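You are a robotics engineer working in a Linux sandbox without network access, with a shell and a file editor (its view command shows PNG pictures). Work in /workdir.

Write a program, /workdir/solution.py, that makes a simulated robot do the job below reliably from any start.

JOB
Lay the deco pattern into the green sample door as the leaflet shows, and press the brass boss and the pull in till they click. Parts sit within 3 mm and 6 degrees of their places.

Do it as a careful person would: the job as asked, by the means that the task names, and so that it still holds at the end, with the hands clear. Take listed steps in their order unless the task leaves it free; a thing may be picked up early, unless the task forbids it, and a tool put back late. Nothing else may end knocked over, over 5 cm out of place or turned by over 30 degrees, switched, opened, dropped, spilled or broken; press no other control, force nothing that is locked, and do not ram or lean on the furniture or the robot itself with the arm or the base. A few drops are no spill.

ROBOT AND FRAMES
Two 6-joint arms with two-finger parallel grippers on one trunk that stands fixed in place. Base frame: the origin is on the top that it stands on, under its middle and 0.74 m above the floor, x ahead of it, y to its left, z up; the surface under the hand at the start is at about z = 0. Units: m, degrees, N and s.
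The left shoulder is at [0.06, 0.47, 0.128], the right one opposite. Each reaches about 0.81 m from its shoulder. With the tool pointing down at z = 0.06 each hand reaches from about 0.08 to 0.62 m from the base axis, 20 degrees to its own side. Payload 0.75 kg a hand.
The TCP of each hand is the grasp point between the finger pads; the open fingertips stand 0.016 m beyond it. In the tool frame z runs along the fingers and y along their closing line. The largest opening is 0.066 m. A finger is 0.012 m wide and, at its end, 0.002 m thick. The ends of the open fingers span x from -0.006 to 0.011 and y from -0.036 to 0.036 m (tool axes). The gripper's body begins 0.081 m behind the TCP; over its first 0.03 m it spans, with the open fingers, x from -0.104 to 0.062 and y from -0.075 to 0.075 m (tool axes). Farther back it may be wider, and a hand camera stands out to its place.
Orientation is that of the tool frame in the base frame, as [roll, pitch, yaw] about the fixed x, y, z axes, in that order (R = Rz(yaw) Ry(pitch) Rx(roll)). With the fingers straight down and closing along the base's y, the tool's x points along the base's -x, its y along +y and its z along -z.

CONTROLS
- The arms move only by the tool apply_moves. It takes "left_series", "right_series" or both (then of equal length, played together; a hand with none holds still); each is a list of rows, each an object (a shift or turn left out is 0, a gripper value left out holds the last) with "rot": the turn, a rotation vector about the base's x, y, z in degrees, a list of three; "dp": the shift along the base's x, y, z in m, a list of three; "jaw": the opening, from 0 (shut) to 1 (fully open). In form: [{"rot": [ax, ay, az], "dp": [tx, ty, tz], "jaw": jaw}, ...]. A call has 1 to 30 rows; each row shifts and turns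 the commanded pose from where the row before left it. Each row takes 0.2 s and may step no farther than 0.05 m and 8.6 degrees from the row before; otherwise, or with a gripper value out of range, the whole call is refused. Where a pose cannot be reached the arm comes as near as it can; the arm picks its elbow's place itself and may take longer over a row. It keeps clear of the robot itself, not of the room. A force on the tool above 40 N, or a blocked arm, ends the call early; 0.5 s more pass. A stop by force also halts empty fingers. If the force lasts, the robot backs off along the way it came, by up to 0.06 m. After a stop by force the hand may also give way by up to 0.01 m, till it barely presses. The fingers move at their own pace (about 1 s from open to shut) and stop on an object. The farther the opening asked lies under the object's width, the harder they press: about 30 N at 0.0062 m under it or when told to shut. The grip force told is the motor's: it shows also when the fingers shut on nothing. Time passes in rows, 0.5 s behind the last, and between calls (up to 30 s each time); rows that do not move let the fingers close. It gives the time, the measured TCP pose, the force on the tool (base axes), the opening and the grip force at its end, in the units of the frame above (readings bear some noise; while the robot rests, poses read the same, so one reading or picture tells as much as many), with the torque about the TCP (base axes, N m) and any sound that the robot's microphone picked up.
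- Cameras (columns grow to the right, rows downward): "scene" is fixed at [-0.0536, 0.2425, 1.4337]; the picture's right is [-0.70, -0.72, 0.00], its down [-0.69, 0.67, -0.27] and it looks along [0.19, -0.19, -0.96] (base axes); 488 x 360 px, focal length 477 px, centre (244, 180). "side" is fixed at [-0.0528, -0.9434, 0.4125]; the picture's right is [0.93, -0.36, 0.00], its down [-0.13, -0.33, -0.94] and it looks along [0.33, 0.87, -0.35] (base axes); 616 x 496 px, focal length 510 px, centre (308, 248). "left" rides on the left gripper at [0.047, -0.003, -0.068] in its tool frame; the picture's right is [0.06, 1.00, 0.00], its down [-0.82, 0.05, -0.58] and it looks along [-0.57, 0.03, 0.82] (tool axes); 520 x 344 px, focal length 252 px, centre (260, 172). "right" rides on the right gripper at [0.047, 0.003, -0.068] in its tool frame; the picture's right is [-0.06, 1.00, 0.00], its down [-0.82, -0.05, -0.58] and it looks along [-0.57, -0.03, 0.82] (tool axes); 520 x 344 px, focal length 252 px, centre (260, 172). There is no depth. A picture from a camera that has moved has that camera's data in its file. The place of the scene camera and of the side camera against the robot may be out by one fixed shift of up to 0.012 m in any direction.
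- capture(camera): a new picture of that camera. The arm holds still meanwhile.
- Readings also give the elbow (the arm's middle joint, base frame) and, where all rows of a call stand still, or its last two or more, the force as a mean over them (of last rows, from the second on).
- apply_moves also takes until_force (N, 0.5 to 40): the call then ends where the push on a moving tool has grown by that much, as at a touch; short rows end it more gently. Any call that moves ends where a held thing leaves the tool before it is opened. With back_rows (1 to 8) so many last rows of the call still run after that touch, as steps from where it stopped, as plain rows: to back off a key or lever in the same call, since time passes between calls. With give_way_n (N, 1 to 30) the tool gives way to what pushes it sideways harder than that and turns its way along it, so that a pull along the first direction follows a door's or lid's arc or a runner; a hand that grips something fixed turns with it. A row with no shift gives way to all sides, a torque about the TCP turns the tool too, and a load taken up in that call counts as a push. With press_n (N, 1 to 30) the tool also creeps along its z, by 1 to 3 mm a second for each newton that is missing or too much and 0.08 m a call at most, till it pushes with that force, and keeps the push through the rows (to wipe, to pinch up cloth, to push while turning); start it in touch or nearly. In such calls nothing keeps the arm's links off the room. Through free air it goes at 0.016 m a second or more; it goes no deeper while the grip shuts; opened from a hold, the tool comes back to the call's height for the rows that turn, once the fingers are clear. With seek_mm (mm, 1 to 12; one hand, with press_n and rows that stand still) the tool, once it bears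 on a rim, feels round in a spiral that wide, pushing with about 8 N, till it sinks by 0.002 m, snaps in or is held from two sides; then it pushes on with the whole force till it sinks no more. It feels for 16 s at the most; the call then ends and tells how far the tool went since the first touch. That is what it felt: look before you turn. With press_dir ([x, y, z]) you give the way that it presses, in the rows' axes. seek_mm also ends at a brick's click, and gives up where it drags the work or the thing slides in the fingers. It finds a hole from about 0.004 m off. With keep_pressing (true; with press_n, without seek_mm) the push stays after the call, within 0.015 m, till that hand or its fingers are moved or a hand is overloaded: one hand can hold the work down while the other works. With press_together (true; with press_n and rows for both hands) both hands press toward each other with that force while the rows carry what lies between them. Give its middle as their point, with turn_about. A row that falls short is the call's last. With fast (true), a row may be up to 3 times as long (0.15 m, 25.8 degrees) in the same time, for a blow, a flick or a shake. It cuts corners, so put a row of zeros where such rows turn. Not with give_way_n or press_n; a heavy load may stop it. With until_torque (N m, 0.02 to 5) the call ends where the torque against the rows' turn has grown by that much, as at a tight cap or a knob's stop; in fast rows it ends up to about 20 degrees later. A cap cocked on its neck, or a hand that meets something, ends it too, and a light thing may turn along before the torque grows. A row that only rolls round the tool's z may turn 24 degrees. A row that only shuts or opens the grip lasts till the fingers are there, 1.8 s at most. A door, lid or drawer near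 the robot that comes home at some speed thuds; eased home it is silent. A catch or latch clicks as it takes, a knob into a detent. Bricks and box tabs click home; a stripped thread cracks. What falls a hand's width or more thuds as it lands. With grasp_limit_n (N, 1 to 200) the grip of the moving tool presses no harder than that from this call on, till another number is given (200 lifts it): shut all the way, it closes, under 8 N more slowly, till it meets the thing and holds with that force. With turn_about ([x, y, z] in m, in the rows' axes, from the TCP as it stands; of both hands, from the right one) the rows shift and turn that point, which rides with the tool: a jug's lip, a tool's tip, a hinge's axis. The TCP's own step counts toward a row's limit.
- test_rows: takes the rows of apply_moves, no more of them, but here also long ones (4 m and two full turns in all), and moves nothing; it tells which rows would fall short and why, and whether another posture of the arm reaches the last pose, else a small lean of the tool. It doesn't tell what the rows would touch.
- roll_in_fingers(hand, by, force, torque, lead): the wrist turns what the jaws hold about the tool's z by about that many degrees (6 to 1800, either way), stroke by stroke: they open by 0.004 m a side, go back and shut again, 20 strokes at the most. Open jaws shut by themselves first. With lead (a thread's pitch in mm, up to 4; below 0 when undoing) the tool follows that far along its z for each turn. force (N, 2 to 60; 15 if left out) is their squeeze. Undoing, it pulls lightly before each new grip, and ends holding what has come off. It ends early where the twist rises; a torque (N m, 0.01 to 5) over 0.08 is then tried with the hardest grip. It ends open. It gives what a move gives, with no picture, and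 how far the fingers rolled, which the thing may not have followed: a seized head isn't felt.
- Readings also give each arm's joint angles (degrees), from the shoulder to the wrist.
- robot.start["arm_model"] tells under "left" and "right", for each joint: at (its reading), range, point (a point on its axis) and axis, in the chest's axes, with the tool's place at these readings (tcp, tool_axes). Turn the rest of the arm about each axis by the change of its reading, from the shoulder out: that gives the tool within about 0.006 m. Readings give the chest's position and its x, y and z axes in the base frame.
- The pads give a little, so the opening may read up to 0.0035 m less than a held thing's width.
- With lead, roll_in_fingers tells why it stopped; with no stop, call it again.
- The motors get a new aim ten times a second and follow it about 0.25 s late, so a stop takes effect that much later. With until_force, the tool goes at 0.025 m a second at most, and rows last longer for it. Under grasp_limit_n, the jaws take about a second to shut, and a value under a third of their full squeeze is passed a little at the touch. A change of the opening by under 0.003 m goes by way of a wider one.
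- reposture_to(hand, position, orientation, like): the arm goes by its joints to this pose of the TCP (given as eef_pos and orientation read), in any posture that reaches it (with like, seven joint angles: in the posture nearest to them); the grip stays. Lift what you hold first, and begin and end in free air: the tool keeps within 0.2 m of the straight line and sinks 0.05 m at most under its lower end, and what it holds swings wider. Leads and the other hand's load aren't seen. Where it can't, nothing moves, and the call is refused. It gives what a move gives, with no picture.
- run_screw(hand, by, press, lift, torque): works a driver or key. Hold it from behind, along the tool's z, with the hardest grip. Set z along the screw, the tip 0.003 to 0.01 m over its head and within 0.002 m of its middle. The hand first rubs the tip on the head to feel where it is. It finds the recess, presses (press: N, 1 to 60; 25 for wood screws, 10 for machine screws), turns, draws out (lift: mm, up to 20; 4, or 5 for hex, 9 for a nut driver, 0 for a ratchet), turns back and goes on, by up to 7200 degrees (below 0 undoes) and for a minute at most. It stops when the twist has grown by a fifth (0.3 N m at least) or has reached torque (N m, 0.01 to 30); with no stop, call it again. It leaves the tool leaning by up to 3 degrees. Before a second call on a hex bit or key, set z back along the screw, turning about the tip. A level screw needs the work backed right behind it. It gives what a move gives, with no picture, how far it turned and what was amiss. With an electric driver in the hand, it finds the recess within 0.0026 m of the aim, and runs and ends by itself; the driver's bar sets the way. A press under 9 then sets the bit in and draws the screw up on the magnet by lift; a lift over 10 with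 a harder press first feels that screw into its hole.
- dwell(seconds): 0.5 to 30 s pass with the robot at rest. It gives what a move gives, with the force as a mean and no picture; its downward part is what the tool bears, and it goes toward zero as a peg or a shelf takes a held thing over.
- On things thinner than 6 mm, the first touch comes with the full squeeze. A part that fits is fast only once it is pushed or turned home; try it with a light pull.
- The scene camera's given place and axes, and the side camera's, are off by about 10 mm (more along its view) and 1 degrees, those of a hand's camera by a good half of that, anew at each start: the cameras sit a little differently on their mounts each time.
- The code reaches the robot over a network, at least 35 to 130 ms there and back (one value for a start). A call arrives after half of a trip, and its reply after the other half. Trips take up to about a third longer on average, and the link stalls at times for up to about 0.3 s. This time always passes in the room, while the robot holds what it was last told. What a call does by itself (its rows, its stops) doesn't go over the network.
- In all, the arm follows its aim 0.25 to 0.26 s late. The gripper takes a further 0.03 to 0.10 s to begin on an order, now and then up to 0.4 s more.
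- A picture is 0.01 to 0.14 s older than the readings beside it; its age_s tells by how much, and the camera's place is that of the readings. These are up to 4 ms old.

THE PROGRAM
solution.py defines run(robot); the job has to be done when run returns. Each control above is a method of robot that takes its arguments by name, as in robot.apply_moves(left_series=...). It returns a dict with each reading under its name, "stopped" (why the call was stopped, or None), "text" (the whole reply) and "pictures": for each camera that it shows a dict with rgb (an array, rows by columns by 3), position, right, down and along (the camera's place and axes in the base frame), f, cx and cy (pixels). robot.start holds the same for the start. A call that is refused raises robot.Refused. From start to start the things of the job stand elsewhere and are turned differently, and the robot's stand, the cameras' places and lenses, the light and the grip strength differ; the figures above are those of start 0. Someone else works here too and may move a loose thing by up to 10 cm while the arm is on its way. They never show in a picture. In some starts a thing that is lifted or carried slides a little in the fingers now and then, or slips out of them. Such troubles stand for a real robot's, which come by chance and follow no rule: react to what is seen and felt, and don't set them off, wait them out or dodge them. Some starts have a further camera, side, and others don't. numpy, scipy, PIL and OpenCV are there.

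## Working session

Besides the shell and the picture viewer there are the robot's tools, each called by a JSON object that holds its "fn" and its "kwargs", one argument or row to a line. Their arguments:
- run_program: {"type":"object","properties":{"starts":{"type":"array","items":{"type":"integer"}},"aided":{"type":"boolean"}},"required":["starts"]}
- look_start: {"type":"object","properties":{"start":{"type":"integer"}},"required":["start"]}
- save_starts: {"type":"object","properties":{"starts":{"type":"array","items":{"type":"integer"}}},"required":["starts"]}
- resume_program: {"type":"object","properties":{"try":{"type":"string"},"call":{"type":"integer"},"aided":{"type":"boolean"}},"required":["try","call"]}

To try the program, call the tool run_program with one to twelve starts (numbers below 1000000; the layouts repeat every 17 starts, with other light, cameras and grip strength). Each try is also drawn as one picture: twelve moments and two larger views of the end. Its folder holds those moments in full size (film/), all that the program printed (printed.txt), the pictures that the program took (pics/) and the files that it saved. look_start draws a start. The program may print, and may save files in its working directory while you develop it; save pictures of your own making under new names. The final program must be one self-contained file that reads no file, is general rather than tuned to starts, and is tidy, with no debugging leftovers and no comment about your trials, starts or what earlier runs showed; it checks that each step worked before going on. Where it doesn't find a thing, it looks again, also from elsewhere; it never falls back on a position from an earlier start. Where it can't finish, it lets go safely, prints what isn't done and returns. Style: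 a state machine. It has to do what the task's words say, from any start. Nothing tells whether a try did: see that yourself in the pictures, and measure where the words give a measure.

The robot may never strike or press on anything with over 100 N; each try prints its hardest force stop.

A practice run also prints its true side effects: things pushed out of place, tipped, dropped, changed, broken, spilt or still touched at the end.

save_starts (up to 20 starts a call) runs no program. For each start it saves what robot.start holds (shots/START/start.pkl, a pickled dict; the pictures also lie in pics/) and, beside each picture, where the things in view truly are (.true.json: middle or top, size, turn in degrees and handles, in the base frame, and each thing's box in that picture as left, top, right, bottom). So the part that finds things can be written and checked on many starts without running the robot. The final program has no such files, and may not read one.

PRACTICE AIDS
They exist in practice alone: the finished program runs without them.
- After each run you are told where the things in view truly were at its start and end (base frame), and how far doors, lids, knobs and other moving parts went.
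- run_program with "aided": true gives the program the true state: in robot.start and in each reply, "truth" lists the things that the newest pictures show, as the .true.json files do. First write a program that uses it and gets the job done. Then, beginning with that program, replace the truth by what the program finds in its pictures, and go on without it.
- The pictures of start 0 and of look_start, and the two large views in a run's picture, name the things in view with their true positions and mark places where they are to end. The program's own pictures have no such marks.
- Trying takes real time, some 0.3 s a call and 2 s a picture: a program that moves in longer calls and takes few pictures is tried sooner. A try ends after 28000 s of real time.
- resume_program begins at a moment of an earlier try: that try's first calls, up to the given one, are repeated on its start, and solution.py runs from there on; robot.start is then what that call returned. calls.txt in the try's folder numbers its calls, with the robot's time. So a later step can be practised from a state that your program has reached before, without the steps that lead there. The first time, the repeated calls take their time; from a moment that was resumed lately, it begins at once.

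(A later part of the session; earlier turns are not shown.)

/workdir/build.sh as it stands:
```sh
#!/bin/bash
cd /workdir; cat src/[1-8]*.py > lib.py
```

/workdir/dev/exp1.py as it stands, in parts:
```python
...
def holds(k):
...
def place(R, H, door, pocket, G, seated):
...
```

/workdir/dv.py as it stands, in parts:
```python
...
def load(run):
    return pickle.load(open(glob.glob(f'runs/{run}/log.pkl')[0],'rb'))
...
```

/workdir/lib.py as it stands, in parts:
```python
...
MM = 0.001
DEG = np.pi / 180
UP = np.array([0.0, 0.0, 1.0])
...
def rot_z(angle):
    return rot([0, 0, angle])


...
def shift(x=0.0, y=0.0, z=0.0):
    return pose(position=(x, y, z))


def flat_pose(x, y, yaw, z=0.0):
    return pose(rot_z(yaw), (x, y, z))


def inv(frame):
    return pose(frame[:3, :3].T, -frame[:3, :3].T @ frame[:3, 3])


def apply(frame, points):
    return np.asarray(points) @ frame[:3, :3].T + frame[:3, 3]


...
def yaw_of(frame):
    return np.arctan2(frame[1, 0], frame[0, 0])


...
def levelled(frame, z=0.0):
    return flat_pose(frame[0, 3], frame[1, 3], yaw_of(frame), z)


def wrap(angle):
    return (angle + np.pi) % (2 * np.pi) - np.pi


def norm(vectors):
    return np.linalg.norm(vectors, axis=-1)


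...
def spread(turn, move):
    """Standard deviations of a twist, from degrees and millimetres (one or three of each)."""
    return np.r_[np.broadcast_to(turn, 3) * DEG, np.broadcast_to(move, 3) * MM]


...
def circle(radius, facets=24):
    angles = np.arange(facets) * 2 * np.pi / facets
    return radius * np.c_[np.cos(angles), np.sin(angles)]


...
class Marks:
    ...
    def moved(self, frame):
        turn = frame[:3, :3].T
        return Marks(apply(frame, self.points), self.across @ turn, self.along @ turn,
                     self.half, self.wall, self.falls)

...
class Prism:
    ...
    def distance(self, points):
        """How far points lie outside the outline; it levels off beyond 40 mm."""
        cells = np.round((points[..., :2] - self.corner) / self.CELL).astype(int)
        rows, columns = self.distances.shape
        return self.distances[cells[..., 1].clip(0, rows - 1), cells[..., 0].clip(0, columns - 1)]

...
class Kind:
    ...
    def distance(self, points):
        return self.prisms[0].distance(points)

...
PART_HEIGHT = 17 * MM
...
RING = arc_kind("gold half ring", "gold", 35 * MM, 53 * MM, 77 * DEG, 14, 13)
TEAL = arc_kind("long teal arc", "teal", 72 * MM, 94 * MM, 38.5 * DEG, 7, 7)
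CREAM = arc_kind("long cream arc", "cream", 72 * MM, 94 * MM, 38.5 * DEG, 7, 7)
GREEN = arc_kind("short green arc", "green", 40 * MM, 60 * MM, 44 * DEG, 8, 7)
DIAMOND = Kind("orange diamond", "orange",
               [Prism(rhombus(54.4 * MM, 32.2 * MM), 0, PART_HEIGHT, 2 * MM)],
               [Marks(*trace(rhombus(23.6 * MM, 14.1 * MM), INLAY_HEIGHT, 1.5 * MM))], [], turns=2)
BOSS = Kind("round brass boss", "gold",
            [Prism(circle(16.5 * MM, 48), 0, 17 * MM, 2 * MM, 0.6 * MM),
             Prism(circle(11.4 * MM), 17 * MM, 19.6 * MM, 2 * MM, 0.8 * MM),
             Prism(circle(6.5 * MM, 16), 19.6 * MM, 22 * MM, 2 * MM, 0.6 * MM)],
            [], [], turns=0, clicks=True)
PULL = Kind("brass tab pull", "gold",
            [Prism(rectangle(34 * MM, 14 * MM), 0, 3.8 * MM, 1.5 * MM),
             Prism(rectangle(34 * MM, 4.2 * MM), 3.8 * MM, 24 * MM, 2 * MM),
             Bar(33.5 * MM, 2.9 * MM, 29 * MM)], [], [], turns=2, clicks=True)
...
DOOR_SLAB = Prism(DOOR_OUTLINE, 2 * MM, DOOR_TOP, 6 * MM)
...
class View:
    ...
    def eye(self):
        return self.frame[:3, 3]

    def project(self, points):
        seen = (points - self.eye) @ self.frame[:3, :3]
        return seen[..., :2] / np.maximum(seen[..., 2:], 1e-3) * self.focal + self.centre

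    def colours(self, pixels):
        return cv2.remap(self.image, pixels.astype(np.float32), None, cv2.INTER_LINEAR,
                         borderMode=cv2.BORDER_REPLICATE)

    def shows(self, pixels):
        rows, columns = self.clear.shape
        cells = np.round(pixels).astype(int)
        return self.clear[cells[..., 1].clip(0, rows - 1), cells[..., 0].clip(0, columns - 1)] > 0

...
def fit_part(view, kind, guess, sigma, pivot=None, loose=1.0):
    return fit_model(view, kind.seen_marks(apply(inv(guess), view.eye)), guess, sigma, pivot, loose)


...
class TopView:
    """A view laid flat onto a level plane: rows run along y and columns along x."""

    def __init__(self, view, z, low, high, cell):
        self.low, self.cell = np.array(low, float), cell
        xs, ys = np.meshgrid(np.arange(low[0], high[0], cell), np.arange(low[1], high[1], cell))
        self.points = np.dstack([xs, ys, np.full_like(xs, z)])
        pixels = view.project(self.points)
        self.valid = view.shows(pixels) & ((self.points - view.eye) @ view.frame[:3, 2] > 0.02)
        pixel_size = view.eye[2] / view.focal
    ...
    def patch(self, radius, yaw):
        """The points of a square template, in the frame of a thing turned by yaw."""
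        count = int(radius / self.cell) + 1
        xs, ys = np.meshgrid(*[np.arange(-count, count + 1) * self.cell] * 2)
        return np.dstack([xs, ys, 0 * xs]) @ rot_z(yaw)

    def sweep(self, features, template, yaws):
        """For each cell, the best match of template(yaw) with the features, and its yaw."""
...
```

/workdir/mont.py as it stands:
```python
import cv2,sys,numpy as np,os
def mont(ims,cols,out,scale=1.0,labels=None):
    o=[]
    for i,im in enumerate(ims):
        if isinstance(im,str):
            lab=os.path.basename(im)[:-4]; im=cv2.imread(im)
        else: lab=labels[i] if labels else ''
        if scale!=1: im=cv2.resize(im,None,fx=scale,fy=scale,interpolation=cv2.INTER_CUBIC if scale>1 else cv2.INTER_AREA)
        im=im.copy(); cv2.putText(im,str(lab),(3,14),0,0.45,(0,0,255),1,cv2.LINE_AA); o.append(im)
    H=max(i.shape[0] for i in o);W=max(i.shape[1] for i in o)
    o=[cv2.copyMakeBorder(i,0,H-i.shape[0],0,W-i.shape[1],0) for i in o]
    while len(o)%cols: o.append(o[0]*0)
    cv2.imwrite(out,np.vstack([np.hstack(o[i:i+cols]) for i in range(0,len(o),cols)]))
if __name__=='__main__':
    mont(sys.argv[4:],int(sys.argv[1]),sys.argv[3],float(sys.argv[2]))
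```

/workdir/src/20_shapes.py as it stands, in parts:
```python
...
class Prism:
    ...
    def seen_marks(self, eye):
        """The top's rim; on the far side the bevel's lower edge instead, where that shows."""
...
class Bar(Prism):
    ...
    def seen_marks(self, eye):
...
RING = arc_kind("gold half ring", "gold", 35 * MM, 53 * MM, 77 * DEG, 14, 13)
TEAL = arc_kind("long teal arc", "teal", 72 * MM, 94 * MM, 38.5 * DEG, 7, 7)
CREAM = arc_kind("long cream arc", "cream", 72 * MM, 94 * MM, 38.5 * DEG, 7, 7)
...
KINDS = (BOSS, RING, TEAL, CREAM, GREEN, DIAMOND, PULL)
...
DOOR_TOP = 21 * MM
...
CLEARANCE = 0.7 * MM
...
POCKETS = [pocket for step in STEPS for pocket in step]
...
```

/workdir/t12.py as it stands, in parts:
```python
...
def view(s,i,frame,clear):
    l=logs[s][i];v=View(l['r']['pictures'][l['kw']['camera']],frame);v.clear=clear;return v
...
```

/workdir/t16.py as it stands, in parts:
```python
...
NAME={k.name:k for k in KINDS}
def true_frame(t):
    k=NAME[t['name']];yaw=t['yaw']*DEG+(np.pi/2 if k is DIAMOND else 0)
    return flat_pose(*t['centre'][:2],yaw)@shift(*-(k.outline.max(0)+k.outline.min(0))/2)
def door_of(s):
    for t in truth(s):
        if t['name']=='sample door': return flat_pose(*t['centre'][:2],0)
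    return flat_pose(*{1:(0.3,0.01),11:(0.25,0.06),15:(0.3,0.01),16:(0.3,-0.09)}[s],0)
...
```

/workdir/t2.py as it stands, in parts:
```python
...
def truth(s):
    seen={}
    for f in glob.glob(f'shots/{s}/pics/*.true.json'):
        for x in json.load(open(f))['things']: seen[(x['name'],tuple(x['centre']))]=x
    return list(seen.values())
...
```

View /workdir/v/a.png

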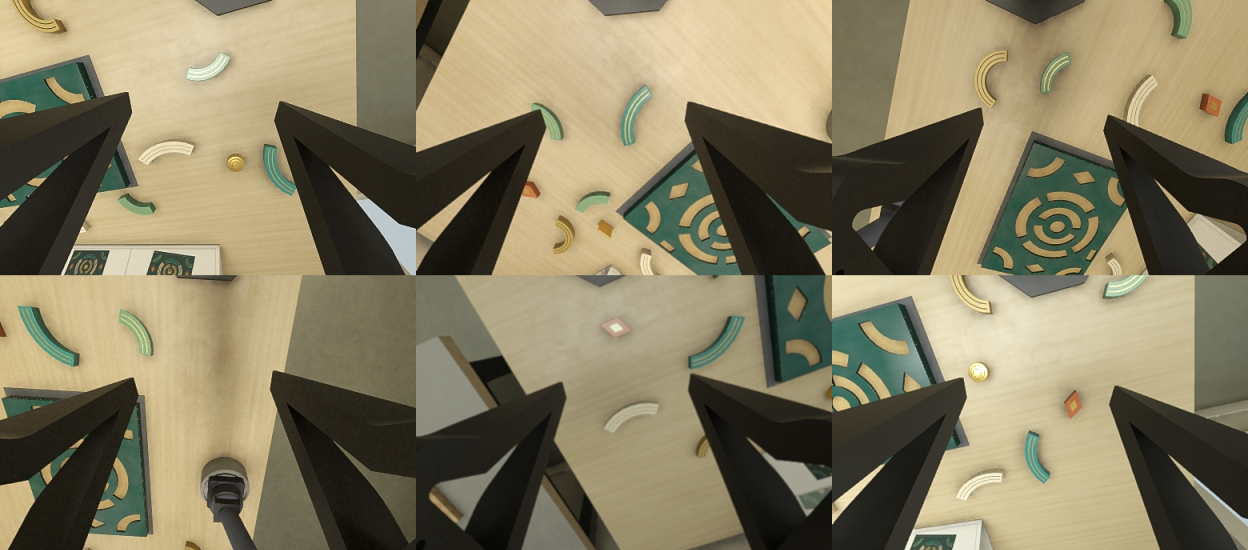

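```bash
cd /workdir && cat > src/36_parts.py <<'E'


Sighting = namedtuple("Sighting", "kind frame quality weight")


def log_tints(colours):
    """Redness and yellowness, which shade doesn't change."""
    return -np.diff(np.log(colours + 8), axis=-1)


def colour_name(view, kind, frame):
    """The colour of what lies there, judged against the table round about."""
    xs, ys = np.meshgrid(*[np.linspace(-1, 1, 81) * (kind.radius + 30 * MM)] * 2)
    points = np.c_[xs.ravel(), ys.ravel(), np.full(xs.size, PART_HEIGHT)]
    outside = kind.distance(points)
    pixels = view.project(apply(frame, points))
    tints, shown = log_tints(view.colours(pixels[None])[0]), view.shows(pixels)
    inner, outer = shown & (outside < -2 * MM), shown & (outside > 15 * MM) & (outside < 35 * MM)
    if not inner.any() or not outer.any():
        return None
    red, yellow = np.median(tints[inner], 0) - np.median(tints[outer], 0)
    if red < -0.08:
        return "green"
    if red > max(0.05, 0.7 * yellow):
        return "orange"
    return "gold" if yellow > 0.08 else "cream" if yellow < 0 else None


def peaks(score, least, apart):
    """The cells of the highest hills in a map, the best first."""
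    summit = (score > least) & (score >= cv2.dilate(score, np.ones((apart, apart), np.uint8)))
    cells = np.argwhere(summit)
    return [tuple(cell) for cell in cells[np.argsort(-score[summit])]]


def outline_guesses(top, kind):
    """Poses at which the picture's edges run like the part's outline."""
    slopes = [cv2.Sobel(np.log(top.image + 8), cv2.CV_32F, *order) / 8 for order in ((1, 0), (0, 1))]
    xx, yy, xy = ((slopes[a] * slopes[b]).mean(2) for a, b in ((0, 0), (1, 1), (0, 1)))
    edges = np.dstack([xx - yy, 2 * xy]) * (top.valid / (xx + yy + 0.025 ** 2))[..., None]
    rim = kind.prisms[0].rim

    def template(yaw):
        kernel = np.zeros((*top.patch(kind.radius + 2 * MM, 0).shape[:2], 2), np.float32)
        marks = rim.moved(flat_pose(0, 0, yaw))
        columns, rows = np.round(marks.points[:, :2].T / top.cell).astype(int) + len(kernel) // 2
        angles = 2 * np.arctan2(marks.across[:, 1], marks.across[:, 0])
        np.add.at(kernel, (rows, columns), np.c_[np.cos(angles), np.sin(angles)])
        return cv2.GaussianBlur(kernel, (0, 0), 0.6) / len(rim)

    step = 0.4 / (kind.radius / top.cell) ** 0.33 / 1.2
    yaws = np.arange(0, 2 * np.pi / kind.turns, step) if kind.turns else [0.0]
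    score, yaw = top.sweep(edges, template, yaws)
    return [(flat_pose(*top.points[cell][:2], yaw[cell], top.points[cell][2] - PART_HEIGHT), score[cell])
            for cell in peaks(score, 0.3, 13)]


def brass_guesses(top):
    """Places of small yellow patches."""
    yellow = log_tints(top.image)[..., 1]
    patch = np.clip((yellow - np.median(yellow[top.valid])) / 0.25, 0, 1) * top.valid

    def template(_):
        radius = norm(top.patch(36 * MM, 0))
        core, around = radius < 12 * MM, (radius > 26 * MM) & (radius < 36 * MM)
        return core / core.sum() - 2 * around / around.sum()

    score, _ = top.sweep(patch, template, [0.0])
    return [(flat_pose(*top.points[cell][:2], 0, top.points[cell][2] - PART_HEIGHT), score[cell])
            for cell in peaks(score, 0.4, 13)]
E
./build.sh; cat > t18.py <<'E'
import os;os.environ['OMP_NUM_THREADS']='1'
from dv import *
from lib import *
from t2 import truth
from t16 import NAME,true_frame,door_of
import time
V=pickle.load(open('/tmp/far.pkl','rb'))
res={};tt=0
for s,h,v in V:
    if h=='scene':continue
    v.image=v.image.astype(np.float32);D=door_of(s)
    t0=time.time()
    c=v.eye[:2];r=v.eye[2]*1.25
    top=TopView(v,PART_HEIGHT,np.maximum(c-r,(-.1,-.72)),np.minimum(c+r,(.7,.72)),2*MM)
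    top.valid&=(DOOR_SLAB.distance(apply(inv(D),top.points))>0)&(norm(top.points[...,:2]-c)<r)
    T=[t for t in truth(s) if t['name'] in NAME]
    for k in (RING,TEAL,GREEN,DIAMOND,BOSS,PULL):
        g=brass_guesses(top) if k is PULL else outline_guesses(top,k)
        used=set()
        for t in T:
            kk=NAME[t['name']]
            if kk is not k and not(k is TEAL and kk is CREAM):continue
            G=true_frame(t);P=apply(G,np.insert(k.outline,2,.017,1))
            if v.shows(v.project(P)).mean()<.95 or norm(G[:2,3]-c)>r*.9:continue
            m=[(sc,i) for i,(F,sc) in enumerate(g) if norm(F[:2,3]-G[:2,3])<.022]
            sc,i=max(m) if m else (0,-1);used.add(i)
            res.setdefault(kk.name,[]).append((sc,i))
        res.setdefault('n '+k.name,[]).append((len(g),len([1 for F,sc in g if sc>.45])))
    tt+=time.time()-t0
np.set_printoptions(precision=2,suppress=True)
for n,a in res.items():a=np.array(a);print(n,len(a),*np.percentile(a,[0,5,25,50,95,100],axis=0).T)
print(tt)
E
python t18.py
```

```text
n gold half ring 87 [ 1.   2.   5.  10.  17.7 22. ] [ 0.  0.  1.  2.  7. 10.]
long cream arc 20 [0.65 0.73 0.78 0.8  0.82 0.85] [0. 0. 0. 0. 1. 1.]
n long teal arc 87 [ 1.   2.   6.  11.  26.7 35. ] [0.  0.3 1.  2.  6.7 8. ]
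n short green arc 87 [ 1.   3.   9.  16.  33.7 40. ] [ 1.   1.3  4.   6.  12.7 14. ]
n orange diamond 87 [ 3.   5.3 11.  19.  32.7 39. ] [0. 0. 1. 1. 5. 9.]
round brass boss 21 [0.67 0.75 0.78 0.8  0.83 0.85] [0. 0. 0. 0. 0. 0.]
n round brass boss 87 [ 0.  1.  3.  5. 12. 15.] [0. 0. 0. 1. 2. 3.]
n brass tab pull 87 [0. 0. 1. 2. 4. 5.] [0. 0. 1. 2. 4. 4.]
gold half ring 23 [0.67 0.71 0.72 0.73 0.78 0.81] [0. 0. 0. 0. 0. 0.]
long teal arc 24 [0.74 0.75 0.78 0.8  0.85 0.87] [0. 0. 0. 0. 1. 1.]
short green arc 57 [0.59 0.65 0.69 0.73 0.78 0.81] [0. 0. 0. 0. 1. 2.]
orange diamond 30 [0.54 0.55 0.7  0.74 0.78 0.79] [0. 0. 0. 0. 0. 0.]
brass tab pull 13 [0.6  0.62 0.66 0.74 0.89 0.93] [0.  0.  0.  0.  1.4 2. ]
292.6077654361725
```

```bash
cd /workdir && cat > src/35_search.py <<'E'


class TopView:
    """A view laid flat onto a level plane: rows run along y and columns along x."""

    def __init__(self, view, z, low, high, cell):
        self.cell = cell
        xs, ys = np.meshgrid(np.arange(low[0], high[0], cell), np.arange(low[1], high[1], cell))
        self.points = np.dstack([xs, ys, np.full_like(xs, z)])
        pixels = view.project(self.points)
        self.valid = view.shows(pixels) & ((self.points - view.eye) @ view.frame[:3, 2] > 0.02)
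        pixel_size = view.eye[2] / view.focal
        image = cv2.GaussianBlur(view.image, (0, 0), max(0.4 * cell / pixel_size, 0.3))
        self.image = cv2.remap(image, pixels.astype(np.float32), None, cv2.INTER_LINEAR,
                               borderMode=cv2.BORDER_REPLICATE)

    def patch(self, radius, yaw=0.0):
        """The points of a square template, in the frame of a thing turned by yaw."""
        count = int(radius / self.cell) + 1
        xs, ys = np.meshgrid(*[np.arange(-count, count + 1) * self.cell] * 2)
        return np.dstack([xs, ys, 0 * xs]) @ rot_z(yaw)

    def edges(self):
        """The direction of the edges as the cosine and sine of twice their angle."""
        slopes = [cv2.Sobel(np.log(self.image + 8), cv2.CV_32F, *order) / 8
                  for order in ((1, 0), (0, 1))]
        xx, yy, xy = ((slopes[a] * slopes[b]).mean(2) for a, b in ((0, 0), (1, 1), (0, 1)))
        return np.dstack([xx - yy, 2 * xy]) * (self.valid / (xx + yy + 0.025 ** 2))[..., None]

    def sweep(self, features, template, yaws, least, apart=30 * MM):
        """Level poses at which template(yaw) matches the features, the best first."""
        best = np.full(features.shape[:2], -np.inf, np.float32)
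        best_yaw = np.zeros(best.shape)
        layers = cv2.split(features.astype(np.float32))
        for yaw in yaws:
            kernels = cv2.split(template(yaw).astype(np.float32))
            score = sum(cv2.filter2D(layer, -1, kernel, borderType=cv2.BORDER_CONSTANT)
                        for layer, kernel in zip(layers, kernels))
            best_yaw[score > best] = yaw
            best = np.maximum(best, score)
        around = np.ones([int(apart / self.cell) | 1] * 2, np.uint8)
        summits = (best > least) & (best >= cv2.dilate(best, around))
        order = np.argsort(-best[summits])
        return [flat_pose(x, y, yaw) for (x, y, _), yaw
                in zip(self.points[summits][order], best_yaw[summits][order])]


def guess_door(view, low, high, yaws):
    """A rough pose of the door, from where the picture is green; None if it isn't in view."""
    top = TopView(view, DOOR_TOP, low, high, 4 * MM)
    red, green = top.image[..., 0], top.image[..., 1]
    greenness = np.clip(12 * ((green - red) / (green + red + 10) - 0.03), -1, 1) * top.valid

    def template(yaw):
        points = top.patch(0.25, yaw)
        outside = DOOR_SLAB.distance(points)
        kernel = 1.0 * (outside < 0) - 1.0 * ((outside > 0) & (outside < 25 * MM))
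        for pocket in POCKETS:
            kernel[pocket.kind.distance(apply(inv(pocket.seat), points)) < CLEARANCE] = -2
        return kernel / abs(kernel).sum()

    return next(iter(top.sweep(greenness, template, yaws, 0.02)), None)
E
cat > src/36_parts.py <<'E'


def log_tints(colours):
    """Redness and yellowness, which shade doesn't change."""
    return -np.diff(np.log(colours + 8), axis=-1)


def colour_name(view, kind, frame):
    """The colour of what lies there, judged against the table round about."""
    xs, ys = np.meshgrid(*[np.linspace(-1, 1, 81) * (kind.radius + 30 * MM)] * 2)
    points = np.c_[xs.ravel(), ys.ravel(), np.full(xs.size, PART_HEIGHT)]
    outside = kind.distance(points)
    pixels = view.project(apply(frame, points))
    tints, shown = log_tints(view.colours(pixels[None])[0]), view.shows(pixels)
    inner, outer = shown & (outside < -2 * MM), shown & (outside > 15 * MM) & (outside < 35 * MM)
    if not inner.any() or not outer.any():
        return None
    red, yellow = np.median(tints[inner], 0) - np.median(tints[outer], 0)
    if red < -0.08:
        return "green"
    if red > max(0.05, 0.7 * yellow):
        return "orange"
    return "gold" if yellow > 0.08 else "cream" if yellow < 0 else None


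def outline_guesses(top, edges, kind):
    """Poses at which the picture's edges run like the part's outline."""
    rim, size = kind.prisms[0].rim, len(top.patch(kind.radius + top.cell))

    def template(yaw):
        kernel = np.zeros((size, size, 2), np.float32)
        marks = rim.moved(flat_pose(0, 0, yaw))
        columns, rows = np.round(marks.points[:, :2].T / top.cell).astype(int) + size // 2
        angles = 2 * np.arctan2(marks.across[:, 1], marks.across[:, 0])
        np.add.at(kernel, (rows, columns), np.c_[np.cos(angles), np.sin(angles)] / len(rim))
        return kernel

    yaws = np.arange(0, 2 * np.pi / kind.turns, 9 * DEG) if kind.turns else [0.0]
    return top.sweep(edges, template, yaws, 0.45)[:kind.count + 3]


def brass_guesses(top):
    """Poses to try for the pull, which is too tall to have one outline: on yellow patches."""
    yellow = log_tints(top.image)[..., 1]
    patches = np.clip((yellow - np.median(yellow[top.valid])) / 0.25, 0, 1) * top.valid
    radius = norm(top.patch(36 * MM))
    core, around = radius < 12 * MM, (radius > 26 * MM) & (radius < 36 * MM)
    places = top.sweep(patches, lambda _: core / core.sum() - 2 * around / around.sum(), [0], 0.45)
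    return [place @ flat_pose(0, 0, yaw) for place in places[:3] for yaw in np.arange(9) * 20 * DEG]


# weight: how much the sighting counts, by how near and how whole the part was in view.
Sighting = namedtuple("Sighting", "kind frame quality weight")


def find_parts(view, low, high, free, kinds=KINDS):
    """The parts that lie on the table between two corners, where free(points) holds."""
    reach = 1.25 * view.eye[2]
    low, high = np.maximum(view.eye[:2] - reach, low), np.minimum(view.eye[:2] + reach, high)
    top = TopView(view, PART_HEIGHT, low, np.maximum(high, low + 0.05), 2.5 * MM)
    top.valid &= free(top.points) & (norm(top.points[..., :2] - view.eye[:2]) < reach)
    if not top.valid.any():
        return []
    edges, guesses, found = top.edges(), {}, []
    for kind in kinds:
        shape = TEAL if kind is CREAM else kind
        if shape not in guesses:
            guesses[shape] = brass_guesses(top) if kind is PULL else outline_guesses(top, edges, shape)
        for guess in guesses[shape]:
            if colour_name(view, kind, guess) != kind.colour:
                continue
            fit = fit_part(view, kind, guess, spread([0.3, 0.3, 6], [3, 3, 2]))
            whole = fit.count / len(kind.seen_marks(apply(inv(guess), view.eye)))
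            if fit.quality > 0.5 and whole > 0.7:
                weight = whole ** 3 * (0.3 / norm(view.eye - guess[:3, 3])) ** 2
                found.append(Sighting(kind, levelled(fit.frame), fit.quality, weight))
    kept = []
    for sighting in sorted(found, key=lambda s: -s.quality - 2 * s.kind.radius):
        if not any(overlap(sighting, other) for other in kept):
            kept.append(sighting)
    return kept


def overlap(one, other):
    """Whether two things with a kind and a frame claim the same place."""
    points = apply(inv(other.frame) @ one.frame, one.kind.prisms[0].rim.points)
    return (other.kind.distance(points) < 2 * MM).mean() > 0.25 or norm(
        one.frame[:2, 3] - other.frame[:2, 3]) < 12 * MM
E
sed -i 's/TEAL = arc_kind("long teal arc", "teal"/TEAL = arc_kind("long teal arc", "green"/' src/20_shapes.py
cat >> src/20_shapes.py <<'E'
for _k in KINDS: _k.count = sum(p.kind is _k for p in POCKETS) + 2 * (_k is TEAL)
E
./build.sh; cat > t18.py <<'E'
import os;os.environ['OMP_NUM_THREADS']='1'
from dv import *
from lib import *
from t2 import truth
from t16 import NAME,true_frame,door_of
import time,sys
V=pickle.load(open('/tmp/far.pkl','rb'))
res={};tt=0;n=0;bad=[]
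for i,(s,h,v) in enumerate(V):
    if (h=='scene')!=(sys.argv[1]=='scene'):continue
    v.image=v.image.astype(np.float32);D=door_of(s)
    t0=time.time()
    F=find_parts(v,(-.1,-.72),(.7,.72),lambda P:DOOR_SLAB.distance(apply(inv(D),P))>0)
    tt+=time.time()-t0;n+=1
    T=[t for t in truth(s) if t['name'] in NAME];used=set()
    for t in T:
        k=NAME[t['name']];G=true_frame(t);P=apply(G,np.insert(k.outline,2,.017,1));c=(k.outline.max(0)+k.outline.min(0))/2
        m=[(j,f) for j,f in enumerate(F) if norm(apply(f.frame,np.r_[c,0])[:2]-t['centre'][:2])<.02 and f.kind is k]
        if m:
            j,f=m[0];used.add(j);dy=wrap(2*(yaw_of(f.frame)-yaw_of(G)))/2/DEG*(k is not BOSS)
            res.setdefault(k.name,[]).append((f.quality,norm(apply(f.frame,np.r_[c,0])[:2]-t['centre'][:2])/MM,abs(dy)))
        elif v.shows(v.project(P)).mean()>.95 and norm(G[:2,3]-v.eye[:2])<v.eye[2]*1.15 and h!='scene': print('miss',i,s,h,k.name,t['centre'][:2],v.project(G[:3,3]).round())
    for j,f in enumerate(F):
        if j not in used: print('false',i,s,h,f.kind.name,f.frame[:2,3].round(3),round(f.quality,2),[t['name'] for t in T if norm(t['centre'][:2]-f.frame[:2,3])<.05])
np.set_printoptions(precision=2,suppress=True)
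for k,a in res.items():a=np.array(a);print(k,len(a),*np.percentile(a,[0,5,50,95,100],axis=0).T)
print(tt/n)
E
python t18.py hand
```

```text
false 1 1 left short green arc [0.677 0.228] 0.72 []
false 1 1 left long teal arc [0.642 0.172] 0.65 []
false 1 1 left long cream arc [0.598 0.245] 0.53 []
false 4 3 left short green arc [0.613 0.151] 0.54 []
miss 5 3 right long cream arc [0.348, -0.249] [105. 131.]
false 5 3 right long teal arc [ 0.355 -0.245] 0.71 ['long cream arc']
false 9 5 right long cream arc [ 0.606 -0.13 ] 0.55 []
false 11 6 right short green arc [ 0.599 -0.215] 0.53 []
false 11 6 right short green arc [ 0.614 -0.172] 0.52 []
false 13 7 right long cream arc [ 0.582 -0.162] 0.58 []
false 13 7 right short green arc [ 0.614 -0.119] 0.6 []
false 13 7 right short green arc [0.609 0.045] 0.55 []
false 15 8 left short green arc [0.571 0.457] 0.67 ['long teal arc']
false 15 8 left short green arc [0.673 0.061] 0.64 []
false 18 9 right long cream arc [ 0.592 -0.214] 0.58 []
false 18 9 right long cream arc [ 0.582 -0.023] 0.54 []
false 18 9 right brass tab pull [ 0.299 -0.327] 0.62 ['gold half ring']
false 21 12 left long teal arc [0.656 0.086] 0.6 []
false 22 12 right short green arc [ 0.611 -0.143] 0.58 []
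false 22 12 right short green arc [ 0.627 -0.096] 0.51 []
false 25 14 left brass tab pull [0.537 0.359] 0.56 ['gold half ring']
false 26 14 right long cream arc [ 0.596 -0.061] 0.55 []
false 26 14 right long teal arc [ 0.618 -0.051] 0.51 []
false 28 15 left orange diamond [0.678 0.155] 0.75 []
false 28 15 left long cream arc [0.611 0.174] 0.64 []
false 28 15 left short green arc [0.648 0.125] 0.62 []
false 32 1 surv long cream arc [0.606 0.233] 0.63 []
false 32 1 surv brass tab pull [0.088 0.127] 0.68 ['gold half ring']
false 32 1 surv brass tab pull [0.116 0.17 ] 0.54 []
false 33 1 surv short green arc [0.389 0.189] 0.54 []
false 33 1 surv round brass boss [0.047 0.131] 0.56 ['gold half ring']
false 34 1 surv long cream arc [ 0.035 -0.023] 0.5 []
false 35 1 surv long cream arc [-0.003  0.006] 0.6 []
false 35 1 surv long cream arc [ 0.04 -0.01] 0.54 []
false 37 1 surv short green arc [ 0.234 -0.302] 0.64 ['long teal arc']
false 39 1 surv brass tab pull [0.11  0.141] 0.73 ['gold half ring']
false 39 1 surv brass tab pull [0.068 0.109] 0.7 ['gold half ring']
false 40 1 surv long cream arc [ 0.01  -0.004] 0.57 []
false 40 1 surv long cream arc [0.041 0.014] 0.53 []
false 45 1 part brass tab pull [ 0.545 -0.212] 0.59 ['gold half ring']
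false 45 1 part brass tab pull [ 0.596 -0.206] 0.53 ['gold half ring']
false 52 4 surv short green arc [0.523 0.375] 0.56 ['long teal arc']
false 53 4 surv long cream arc [0.001 0.012] 0.58 []
false 53 4 surv long cream arc [ 0.041 -0.002] 0.51 []
false 56 4 surv long cream arc [ 0.581 -0.159] 0.57 []
false 57 4 surv brass tab pull [ 0.285 -0.438] 0.69 ['gold half ring']
false 57 4 surv brass tab pull [ 0.252 -0.425] 0.65 ['gold half ring']
false 58 4 surv long cream arc [-0.018 -0.009] 0.6 []
false 58 4 surv long cream arc [0.042 0.01 ] 0.6 []
false 61 4 part short green arc [0.375 0.191] 0.52 []
false 64 4 part short green arc [ 0.338 -0.278] 0.59 ['long teal arc']
false 68 6 surv brass tab pull [0.529 0.166] 0.6 ['gold half ring']
false 69 6 surv short green arc [0.422 0.366] 0.68 ['long teal arc']
false 70 6 surv short green arc [0.214 0.09 ] 0.53 []
false 70 6 surv short green arc [0.387 0.09 ] 0.51 []
false 72 6 surv brass tab pull [ 0.513 -0.428] 0.62 ['gold half ring']
false 74 6 surv brass tab pull [ 0.225 -0.504] 0.62 ['orange diamond']
false 76 6 surv long cream arc [ 0.    -0.008] 0.52 []
false 78 6 part short green arc [0.415 0.41 ] 0.6 ['long teal arc']
false 85 11 surv brass tab pull [0.126 0.328] 0.73 ['gold half ring']
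false 87 11 surv short green arc [ 0.033 -0.033] 0.56 []
false 88 11 surv long cream arc [-0.002  0.012] 0.59 []
false 92 11 surv long teal arc [ 0.327 -0.121] 0.55 []
false 92 11 surv long cream arc [0.041 0.001] 0.51 []
false 92 11 surv long teal arc [ 0.181 -0.12 ] 0.51 []
false 93 11 surv long cream arc [ 0.004 -0.002] 0.61 []
false 93 11 surv long cream arc [0.043 0.01 ] 0.57 []
false 96 11 part long cream arc [0.562 0.097] 0.54 []
false 100 11 part orange diamond [ 0.587 -0.081] 0.65 []
false 100 11 part long teal arc [ 0.571 -0.068] 0.52 []
false 101 11 part brass tab pull [ 0.357 -0.426] 0.6 []
long cream arc 29 [0.63 0.72 0.84 0.91 0.92] [ 0.41  0.52  1.44  7.17 16.94] [ 0.1   0.14  0.33  2.   12.61]
short green arc 69 [0.5  0.58 0.81 0.9  0.91] [ 0.06  0.29  1.19  6.4  13.94] [ 0.03  0.1   0.47  3.51 18.23]
round brass boss 23 [0.58 0.61 0.76 0.79 0.81] [0.6  0.73 1.43 5.21 8.09] [0. 0. 0. 0. 0.]
gold half ring 33 [0.61 0.72 0.85 0.91 0.91] [ 0.24  0.39  1.89  4.96 15.6 ] [ 0.01  0.04  0.35  3.32 23.27]
long teal arc 38 [0.71 0.79 0.89 0.93 0.93] [ 0.24  0.3   1.67  6.94 12.98] [ 0.01  0.03  0.37  3.21 11.27]
brass tab pull 18 [0.54 0.55 0.7  0.85 0.85] [ 0.71  1.2   2.66 14.94 15.1 ] [ 0.07  0.19  1.28 13.03 15.93]
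orange diamond 36 [0.67 0.72 0.83 0.91 0.95] [0.28 0.48 1.37 4.47 5.89] [0.02 0.06 0.4  2.5  2.98]
2.2838548874032907
```

```bash
cd /workdir && cat > t19.py <<'E'
import os;os.environ['OMP_NUM_THREADS']='1'
from dv import *
from lib import *
from t2 import truth
from t16 import NAME,true_frame,door_of
V=pickle.load(open('/tmp/far.pkl','rb'));rows=[];ims=[]
for i,(s,h,v) in enumerate(V):
    v.image=v.image.astype(np.float32)
    for t in truth(s):
        k=NAME.get(t['name'])
        if k not in(TEAL,CREAM):continue
        G=true_frame(t);c=shift(*(k.outline.max(0)+k.outline.min(0))/2)
        if v.shows(v.project(apply(G,np.insert(k.outline,2,.017,1)))).mean()<.8:continue
        f=max([fit_part(v,k,G@c@flat_pose(0,0,a)@inv(c),spread([.1,.1,2],[4,4,1])) for a in(0,np.pi)],key=lambda f:f.quality)
        if f.quality<.6:continue
        P=np.dstack(np.meshgrid(*[np.arange(-.09,.09,.001)]*2,[.017]))[...,:3].reshape(-1,3)[::2];d=k.distance(P)
        uv=v.project(apply(f.frame,P));col=np.log(v.colours(uv[None])[0]+8);ok=v.shows(uv)
        T=np.median(col[ok&(d>.015)&(d<.035)],0);a=np.median(col[ok&(d<-.002)],0)-T
        w=k.prisms[0].foot.moved(f.frame);w=w[((v.eye-w.points)*w.across).sum(1)>0]
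        uv=v.project(w.points+.007*UP);W=np.median(np.log(v.colours(uv[None])[0]+8)[v.shows(uv)],0)-T
        rows.append((k is TEAL,h=='scene',a[0]-a[1],a[1]-a[2],a[1],a[0],W[0]-W[1],W[0],i))
        u=v.project(f.frame[:3,3]).astype(int);ims.append(cv2.getRectSubPix(v.image.astype(np.uint8),(100,100),tuple(map(float,u)))[...,::-1])
R=np.array(rows,float);np.set_printoptions(precision=2,suppress=True,linewidth=150)
a=[j for j in np.argsort(-R[:,2]) if R[j,0]][:8];b=[j for j in np.argsort(R[:,2]) if not R[j,0]][:8]
print(R[a]);print(R[b]);mont([ims[j] for j in a+b],8,'v/a.png')
E
python t19.py
```

```text
[[ 1.    1.   -0.12 -0.1   0.1  -0.02 -0.09 -0.31 23.  ]
 [ 1.    1.   -0.14 -0.12  0.11 -0.03 -0.08 -0.21 19.  ]
 [ 1.    1.   -0.14 -0.09  0.15  0.   -0.08 -0.24 10.  ]
 [ 1.    1.   -0.16 -0.04 -0.05 -0.21 -0.15 -0.41 14.  ]
 [ 1.    0.   -0.17 -0.12  0.04 -0.13 -0.12 -0.77 91.  ]
 [ 1.    1.   -0.19 -0.04 -0.13 -0.32 -0.16 -0.43  8.  ]
 [ 1.    1.   -0.19 -0.03 -0.18 -0.38 -0.02 -0.14 27.  ]
 [ 1.    1.   -0.2  -0.1   0.02 -0.18 -0.19 -0.85  6.  ]]
[[ 0.    0.   -0.09 -0.12  0.1   0.    0.04 -0.26  5.  ]
 [ 0.    1.   -0.06 -0.08  0.22  0.16  0.03 -0.38 30.  ]
 [ 0.    0.   -0.06 -0.09  0.27  0.21 -0.02 -0.1  61.  ]
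 [ 0.    0.   -0.06 -0.12  0.29  0.24  0.02 -0.24 43.  ]
 [ 0.    1.   -0.06 -0.07  0.27  0.21 -0.01 -0.13 14.  ]
 [ 0.    1.   -0.05 -0.08  0.2   0.15  0.   -0.18 30.  ]
 [ 0.    0.   -0.05 -0.1   0.2   0.15  0.01 -0.33 79.  ]
 [ 0.    0.   -0.05 -0.1   0.19  0.14  0.01 -0.28 69.  ]]
```

View /workdir/v/a.png

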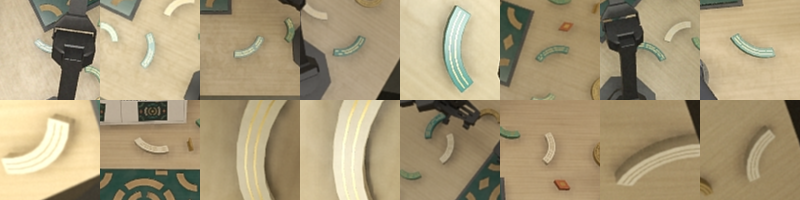

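```bash
cd /workdir && cat > t20.py <<'E'
import os;os.environ['OMP_NUM_THREADS']='1'
from dv import *
from lib import *
from t2 import truth
from t16 import NAME,true_frame,door_of
V=pickle.load(open('/tmp/far.pkl','rb'));ims=[]
for s in range(17):
    lf=[t for t in truth(s) if t['name']=='leaflet']
    if not lf:continue
    t=lf[0];L=flat_pose(*t['centre'][:2],(t['yaw']+90)*DEG)@shift(-.0965);o=[]
    for p in truth(s):
        if p['name'] in NAME:
            k=NAME[p['name']];q=apply(inv(L),np.r_[p['centre'][:2],0])
            if q[0]>-.11 and abs(q[1])<.32:o.append((p['name'].split()[-2:],q[:2].round(3).tolist()))
    print(s,t['centre'],t['size'],t['yaw'],o)
for i,(s,h,v) in enumerate(V):
    if i in(1,4,9,13,18,21,26,28,32,56,96,100,0,3,14,19):
        v.image=v.image.astype(np.float32);top=TopView(v,0,(.4,-.4),(.85,.4),.003)
        im=(top.image*top.valid[...,None]).astype(np.uint8).transpose(1,0,2)[::-1,::-1,::-1].copy();ims.append(im)
mont(ims,4,'v/a.png')
E
python t20.py
```

```text
0 [0.652, -0.083, 0.133] [0.42, 0.193, 0.265] -88.0 [(['half', 'ring'], [-0.076, -0.153]), (['teal', 'arc'], [-0.011, 0.319]), (['cream', 'arc'], [-0.029, -0.284]), (['tab', 'pull'], [-0.084, 0.018])]
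2 [0.646, -0.096, 0.133] [0.42, 0.193, 0.265] -87.0 [(['teal', 'arc'], [-0.013, -0.282]), (['cream', 'arc'], [-0.1, -0.109]), (['brass', 'boss'], [-0.087, 0.093])]
3 [0.687, 0.063, 0.133] [0.42, 0.193, 0.265] -91.0 [(['half', 'ring'], [-0.101, 0.21]), (['cream', 'arc'], [-0.066, 0.051]), (['brass', 'boss'], [-0.095, -0.08]), (['tab', 'pull'], [-0.039, -0.057])]
5 [0.702, -0.022, 0.133] [0.42, 0.193, 0.265] -87.0 [(['green', 'arc'], [-0.087, 0.082]), (['tab', 'pull'], [-0.035, -0.247])]
6 [0.685, -0.102, 0.133] [0.42, 0.193, 0.265] -92.0 [(['half', 'ring'], [-0.078, 0.228]), (['half', 'ring'], [-0.072, -0.298]), (['green', 'arc'], [-0.067, -0.162]), (['brass', 'boss'], [-0.093, -0.05])]
7 [0.683, -0.05, 0.133] [0.42, 0.193, 0.265] -91.0 [(['half', 'ring'], [-0.068, 0.23]), (['brass', 'boss'], [-0.081, 0.107])]
8 [0.701, -0.061, 0.133] [0.42, 0.193, 0.265] -93.0 [(['half', 'ring'], [-0.09, -0.228])]
9 [0.685, -0.105, 0.133] [0.42, 0.193, 0.265] -87.0 [(['green', 'arc'], [-0.085, 0.064]), (['green', 'arc'], [-0.049, -0.041]), (['tab', 'pull'], [-0.082, -0.193])]
12 [0.682, -0.033, 0.133] [0.42, 0.193, 0.265] -92.0 [(['cream', 'arc'], [-0.103, -0.204]), (['green', 'arc'], [-0.088, 0.057]), (['tab', 'pull'], [-0.071, -0.036])]
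13 [0.698, -0.04, 0.133] [0.42, 0.193, 0.265] -95.0 [(['cream', 'arc'], [-0.051, -0.298]), (['green', 'arc'], [-0.094, -0.004])]
14 [0.697, -0.146, 0.133] [0.42, 0.193, 0.265] -90.0 [(['half', 'ring'], [-0.063, -0.29]), (['green', 'arc'], [-0.091, 0.088]), (['orange', 'diamond'], [-0.095, 0.22]), (['orange', 'diamond'], [-0.103, -0.085])]
```

View /workdir/v/a.png

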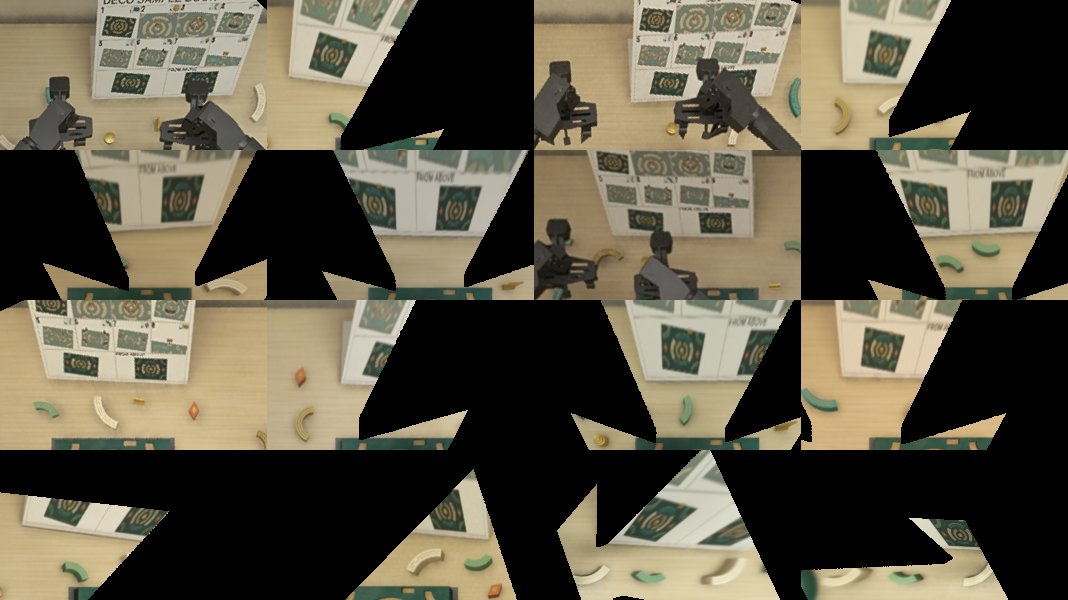

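```bash
cd /workdir && cat > t21.py <<'E'
import os;os.environ['OMP_NUM_THREADS']='1'
from dv import *
from lib import *
from t16 import door_of
V=pickle.load(open('/tmp/far.pkl','rb'));ims=[];lab=[]
for s in range(17):
    D=door_of(s);best=None
    for ss,h,v in V:
        if ss==s and h in('left','right','scene'):
            ok=v.shows(v.project(apply(D@POCKETS[-1].seat,np.array([[.02,0,0],[-.02,0,0]])))).all()*(1 if h=='scene' else 2)
            if best is None or ok>best[0]:best=(ok,v)
    if best is None:continue
    v=best[1];v.image=v.image.astype(np.float32);top=TopView(v,.018,D[:2,3]+(.04,-.18),D[:2,3]+(.14,.18),.0015)
    im=top.image.astype(np.uint8).transpose(1,0,2)[::-1,::-1,::-1].copy()
    for p in apply(POCKETS[-1].seat,np.insert(PULL.outline,2,0,1)):cv2.circle(im,(int((.18-p[1])/.0015),int((.14-p[0])/.0015)),1,(0,0,255),-1)
    ims.append(im);lab.append(s)
mont(ims,4,'v/a.png',labels=lab)
E
python t21.py
```

```text
(no output)
```

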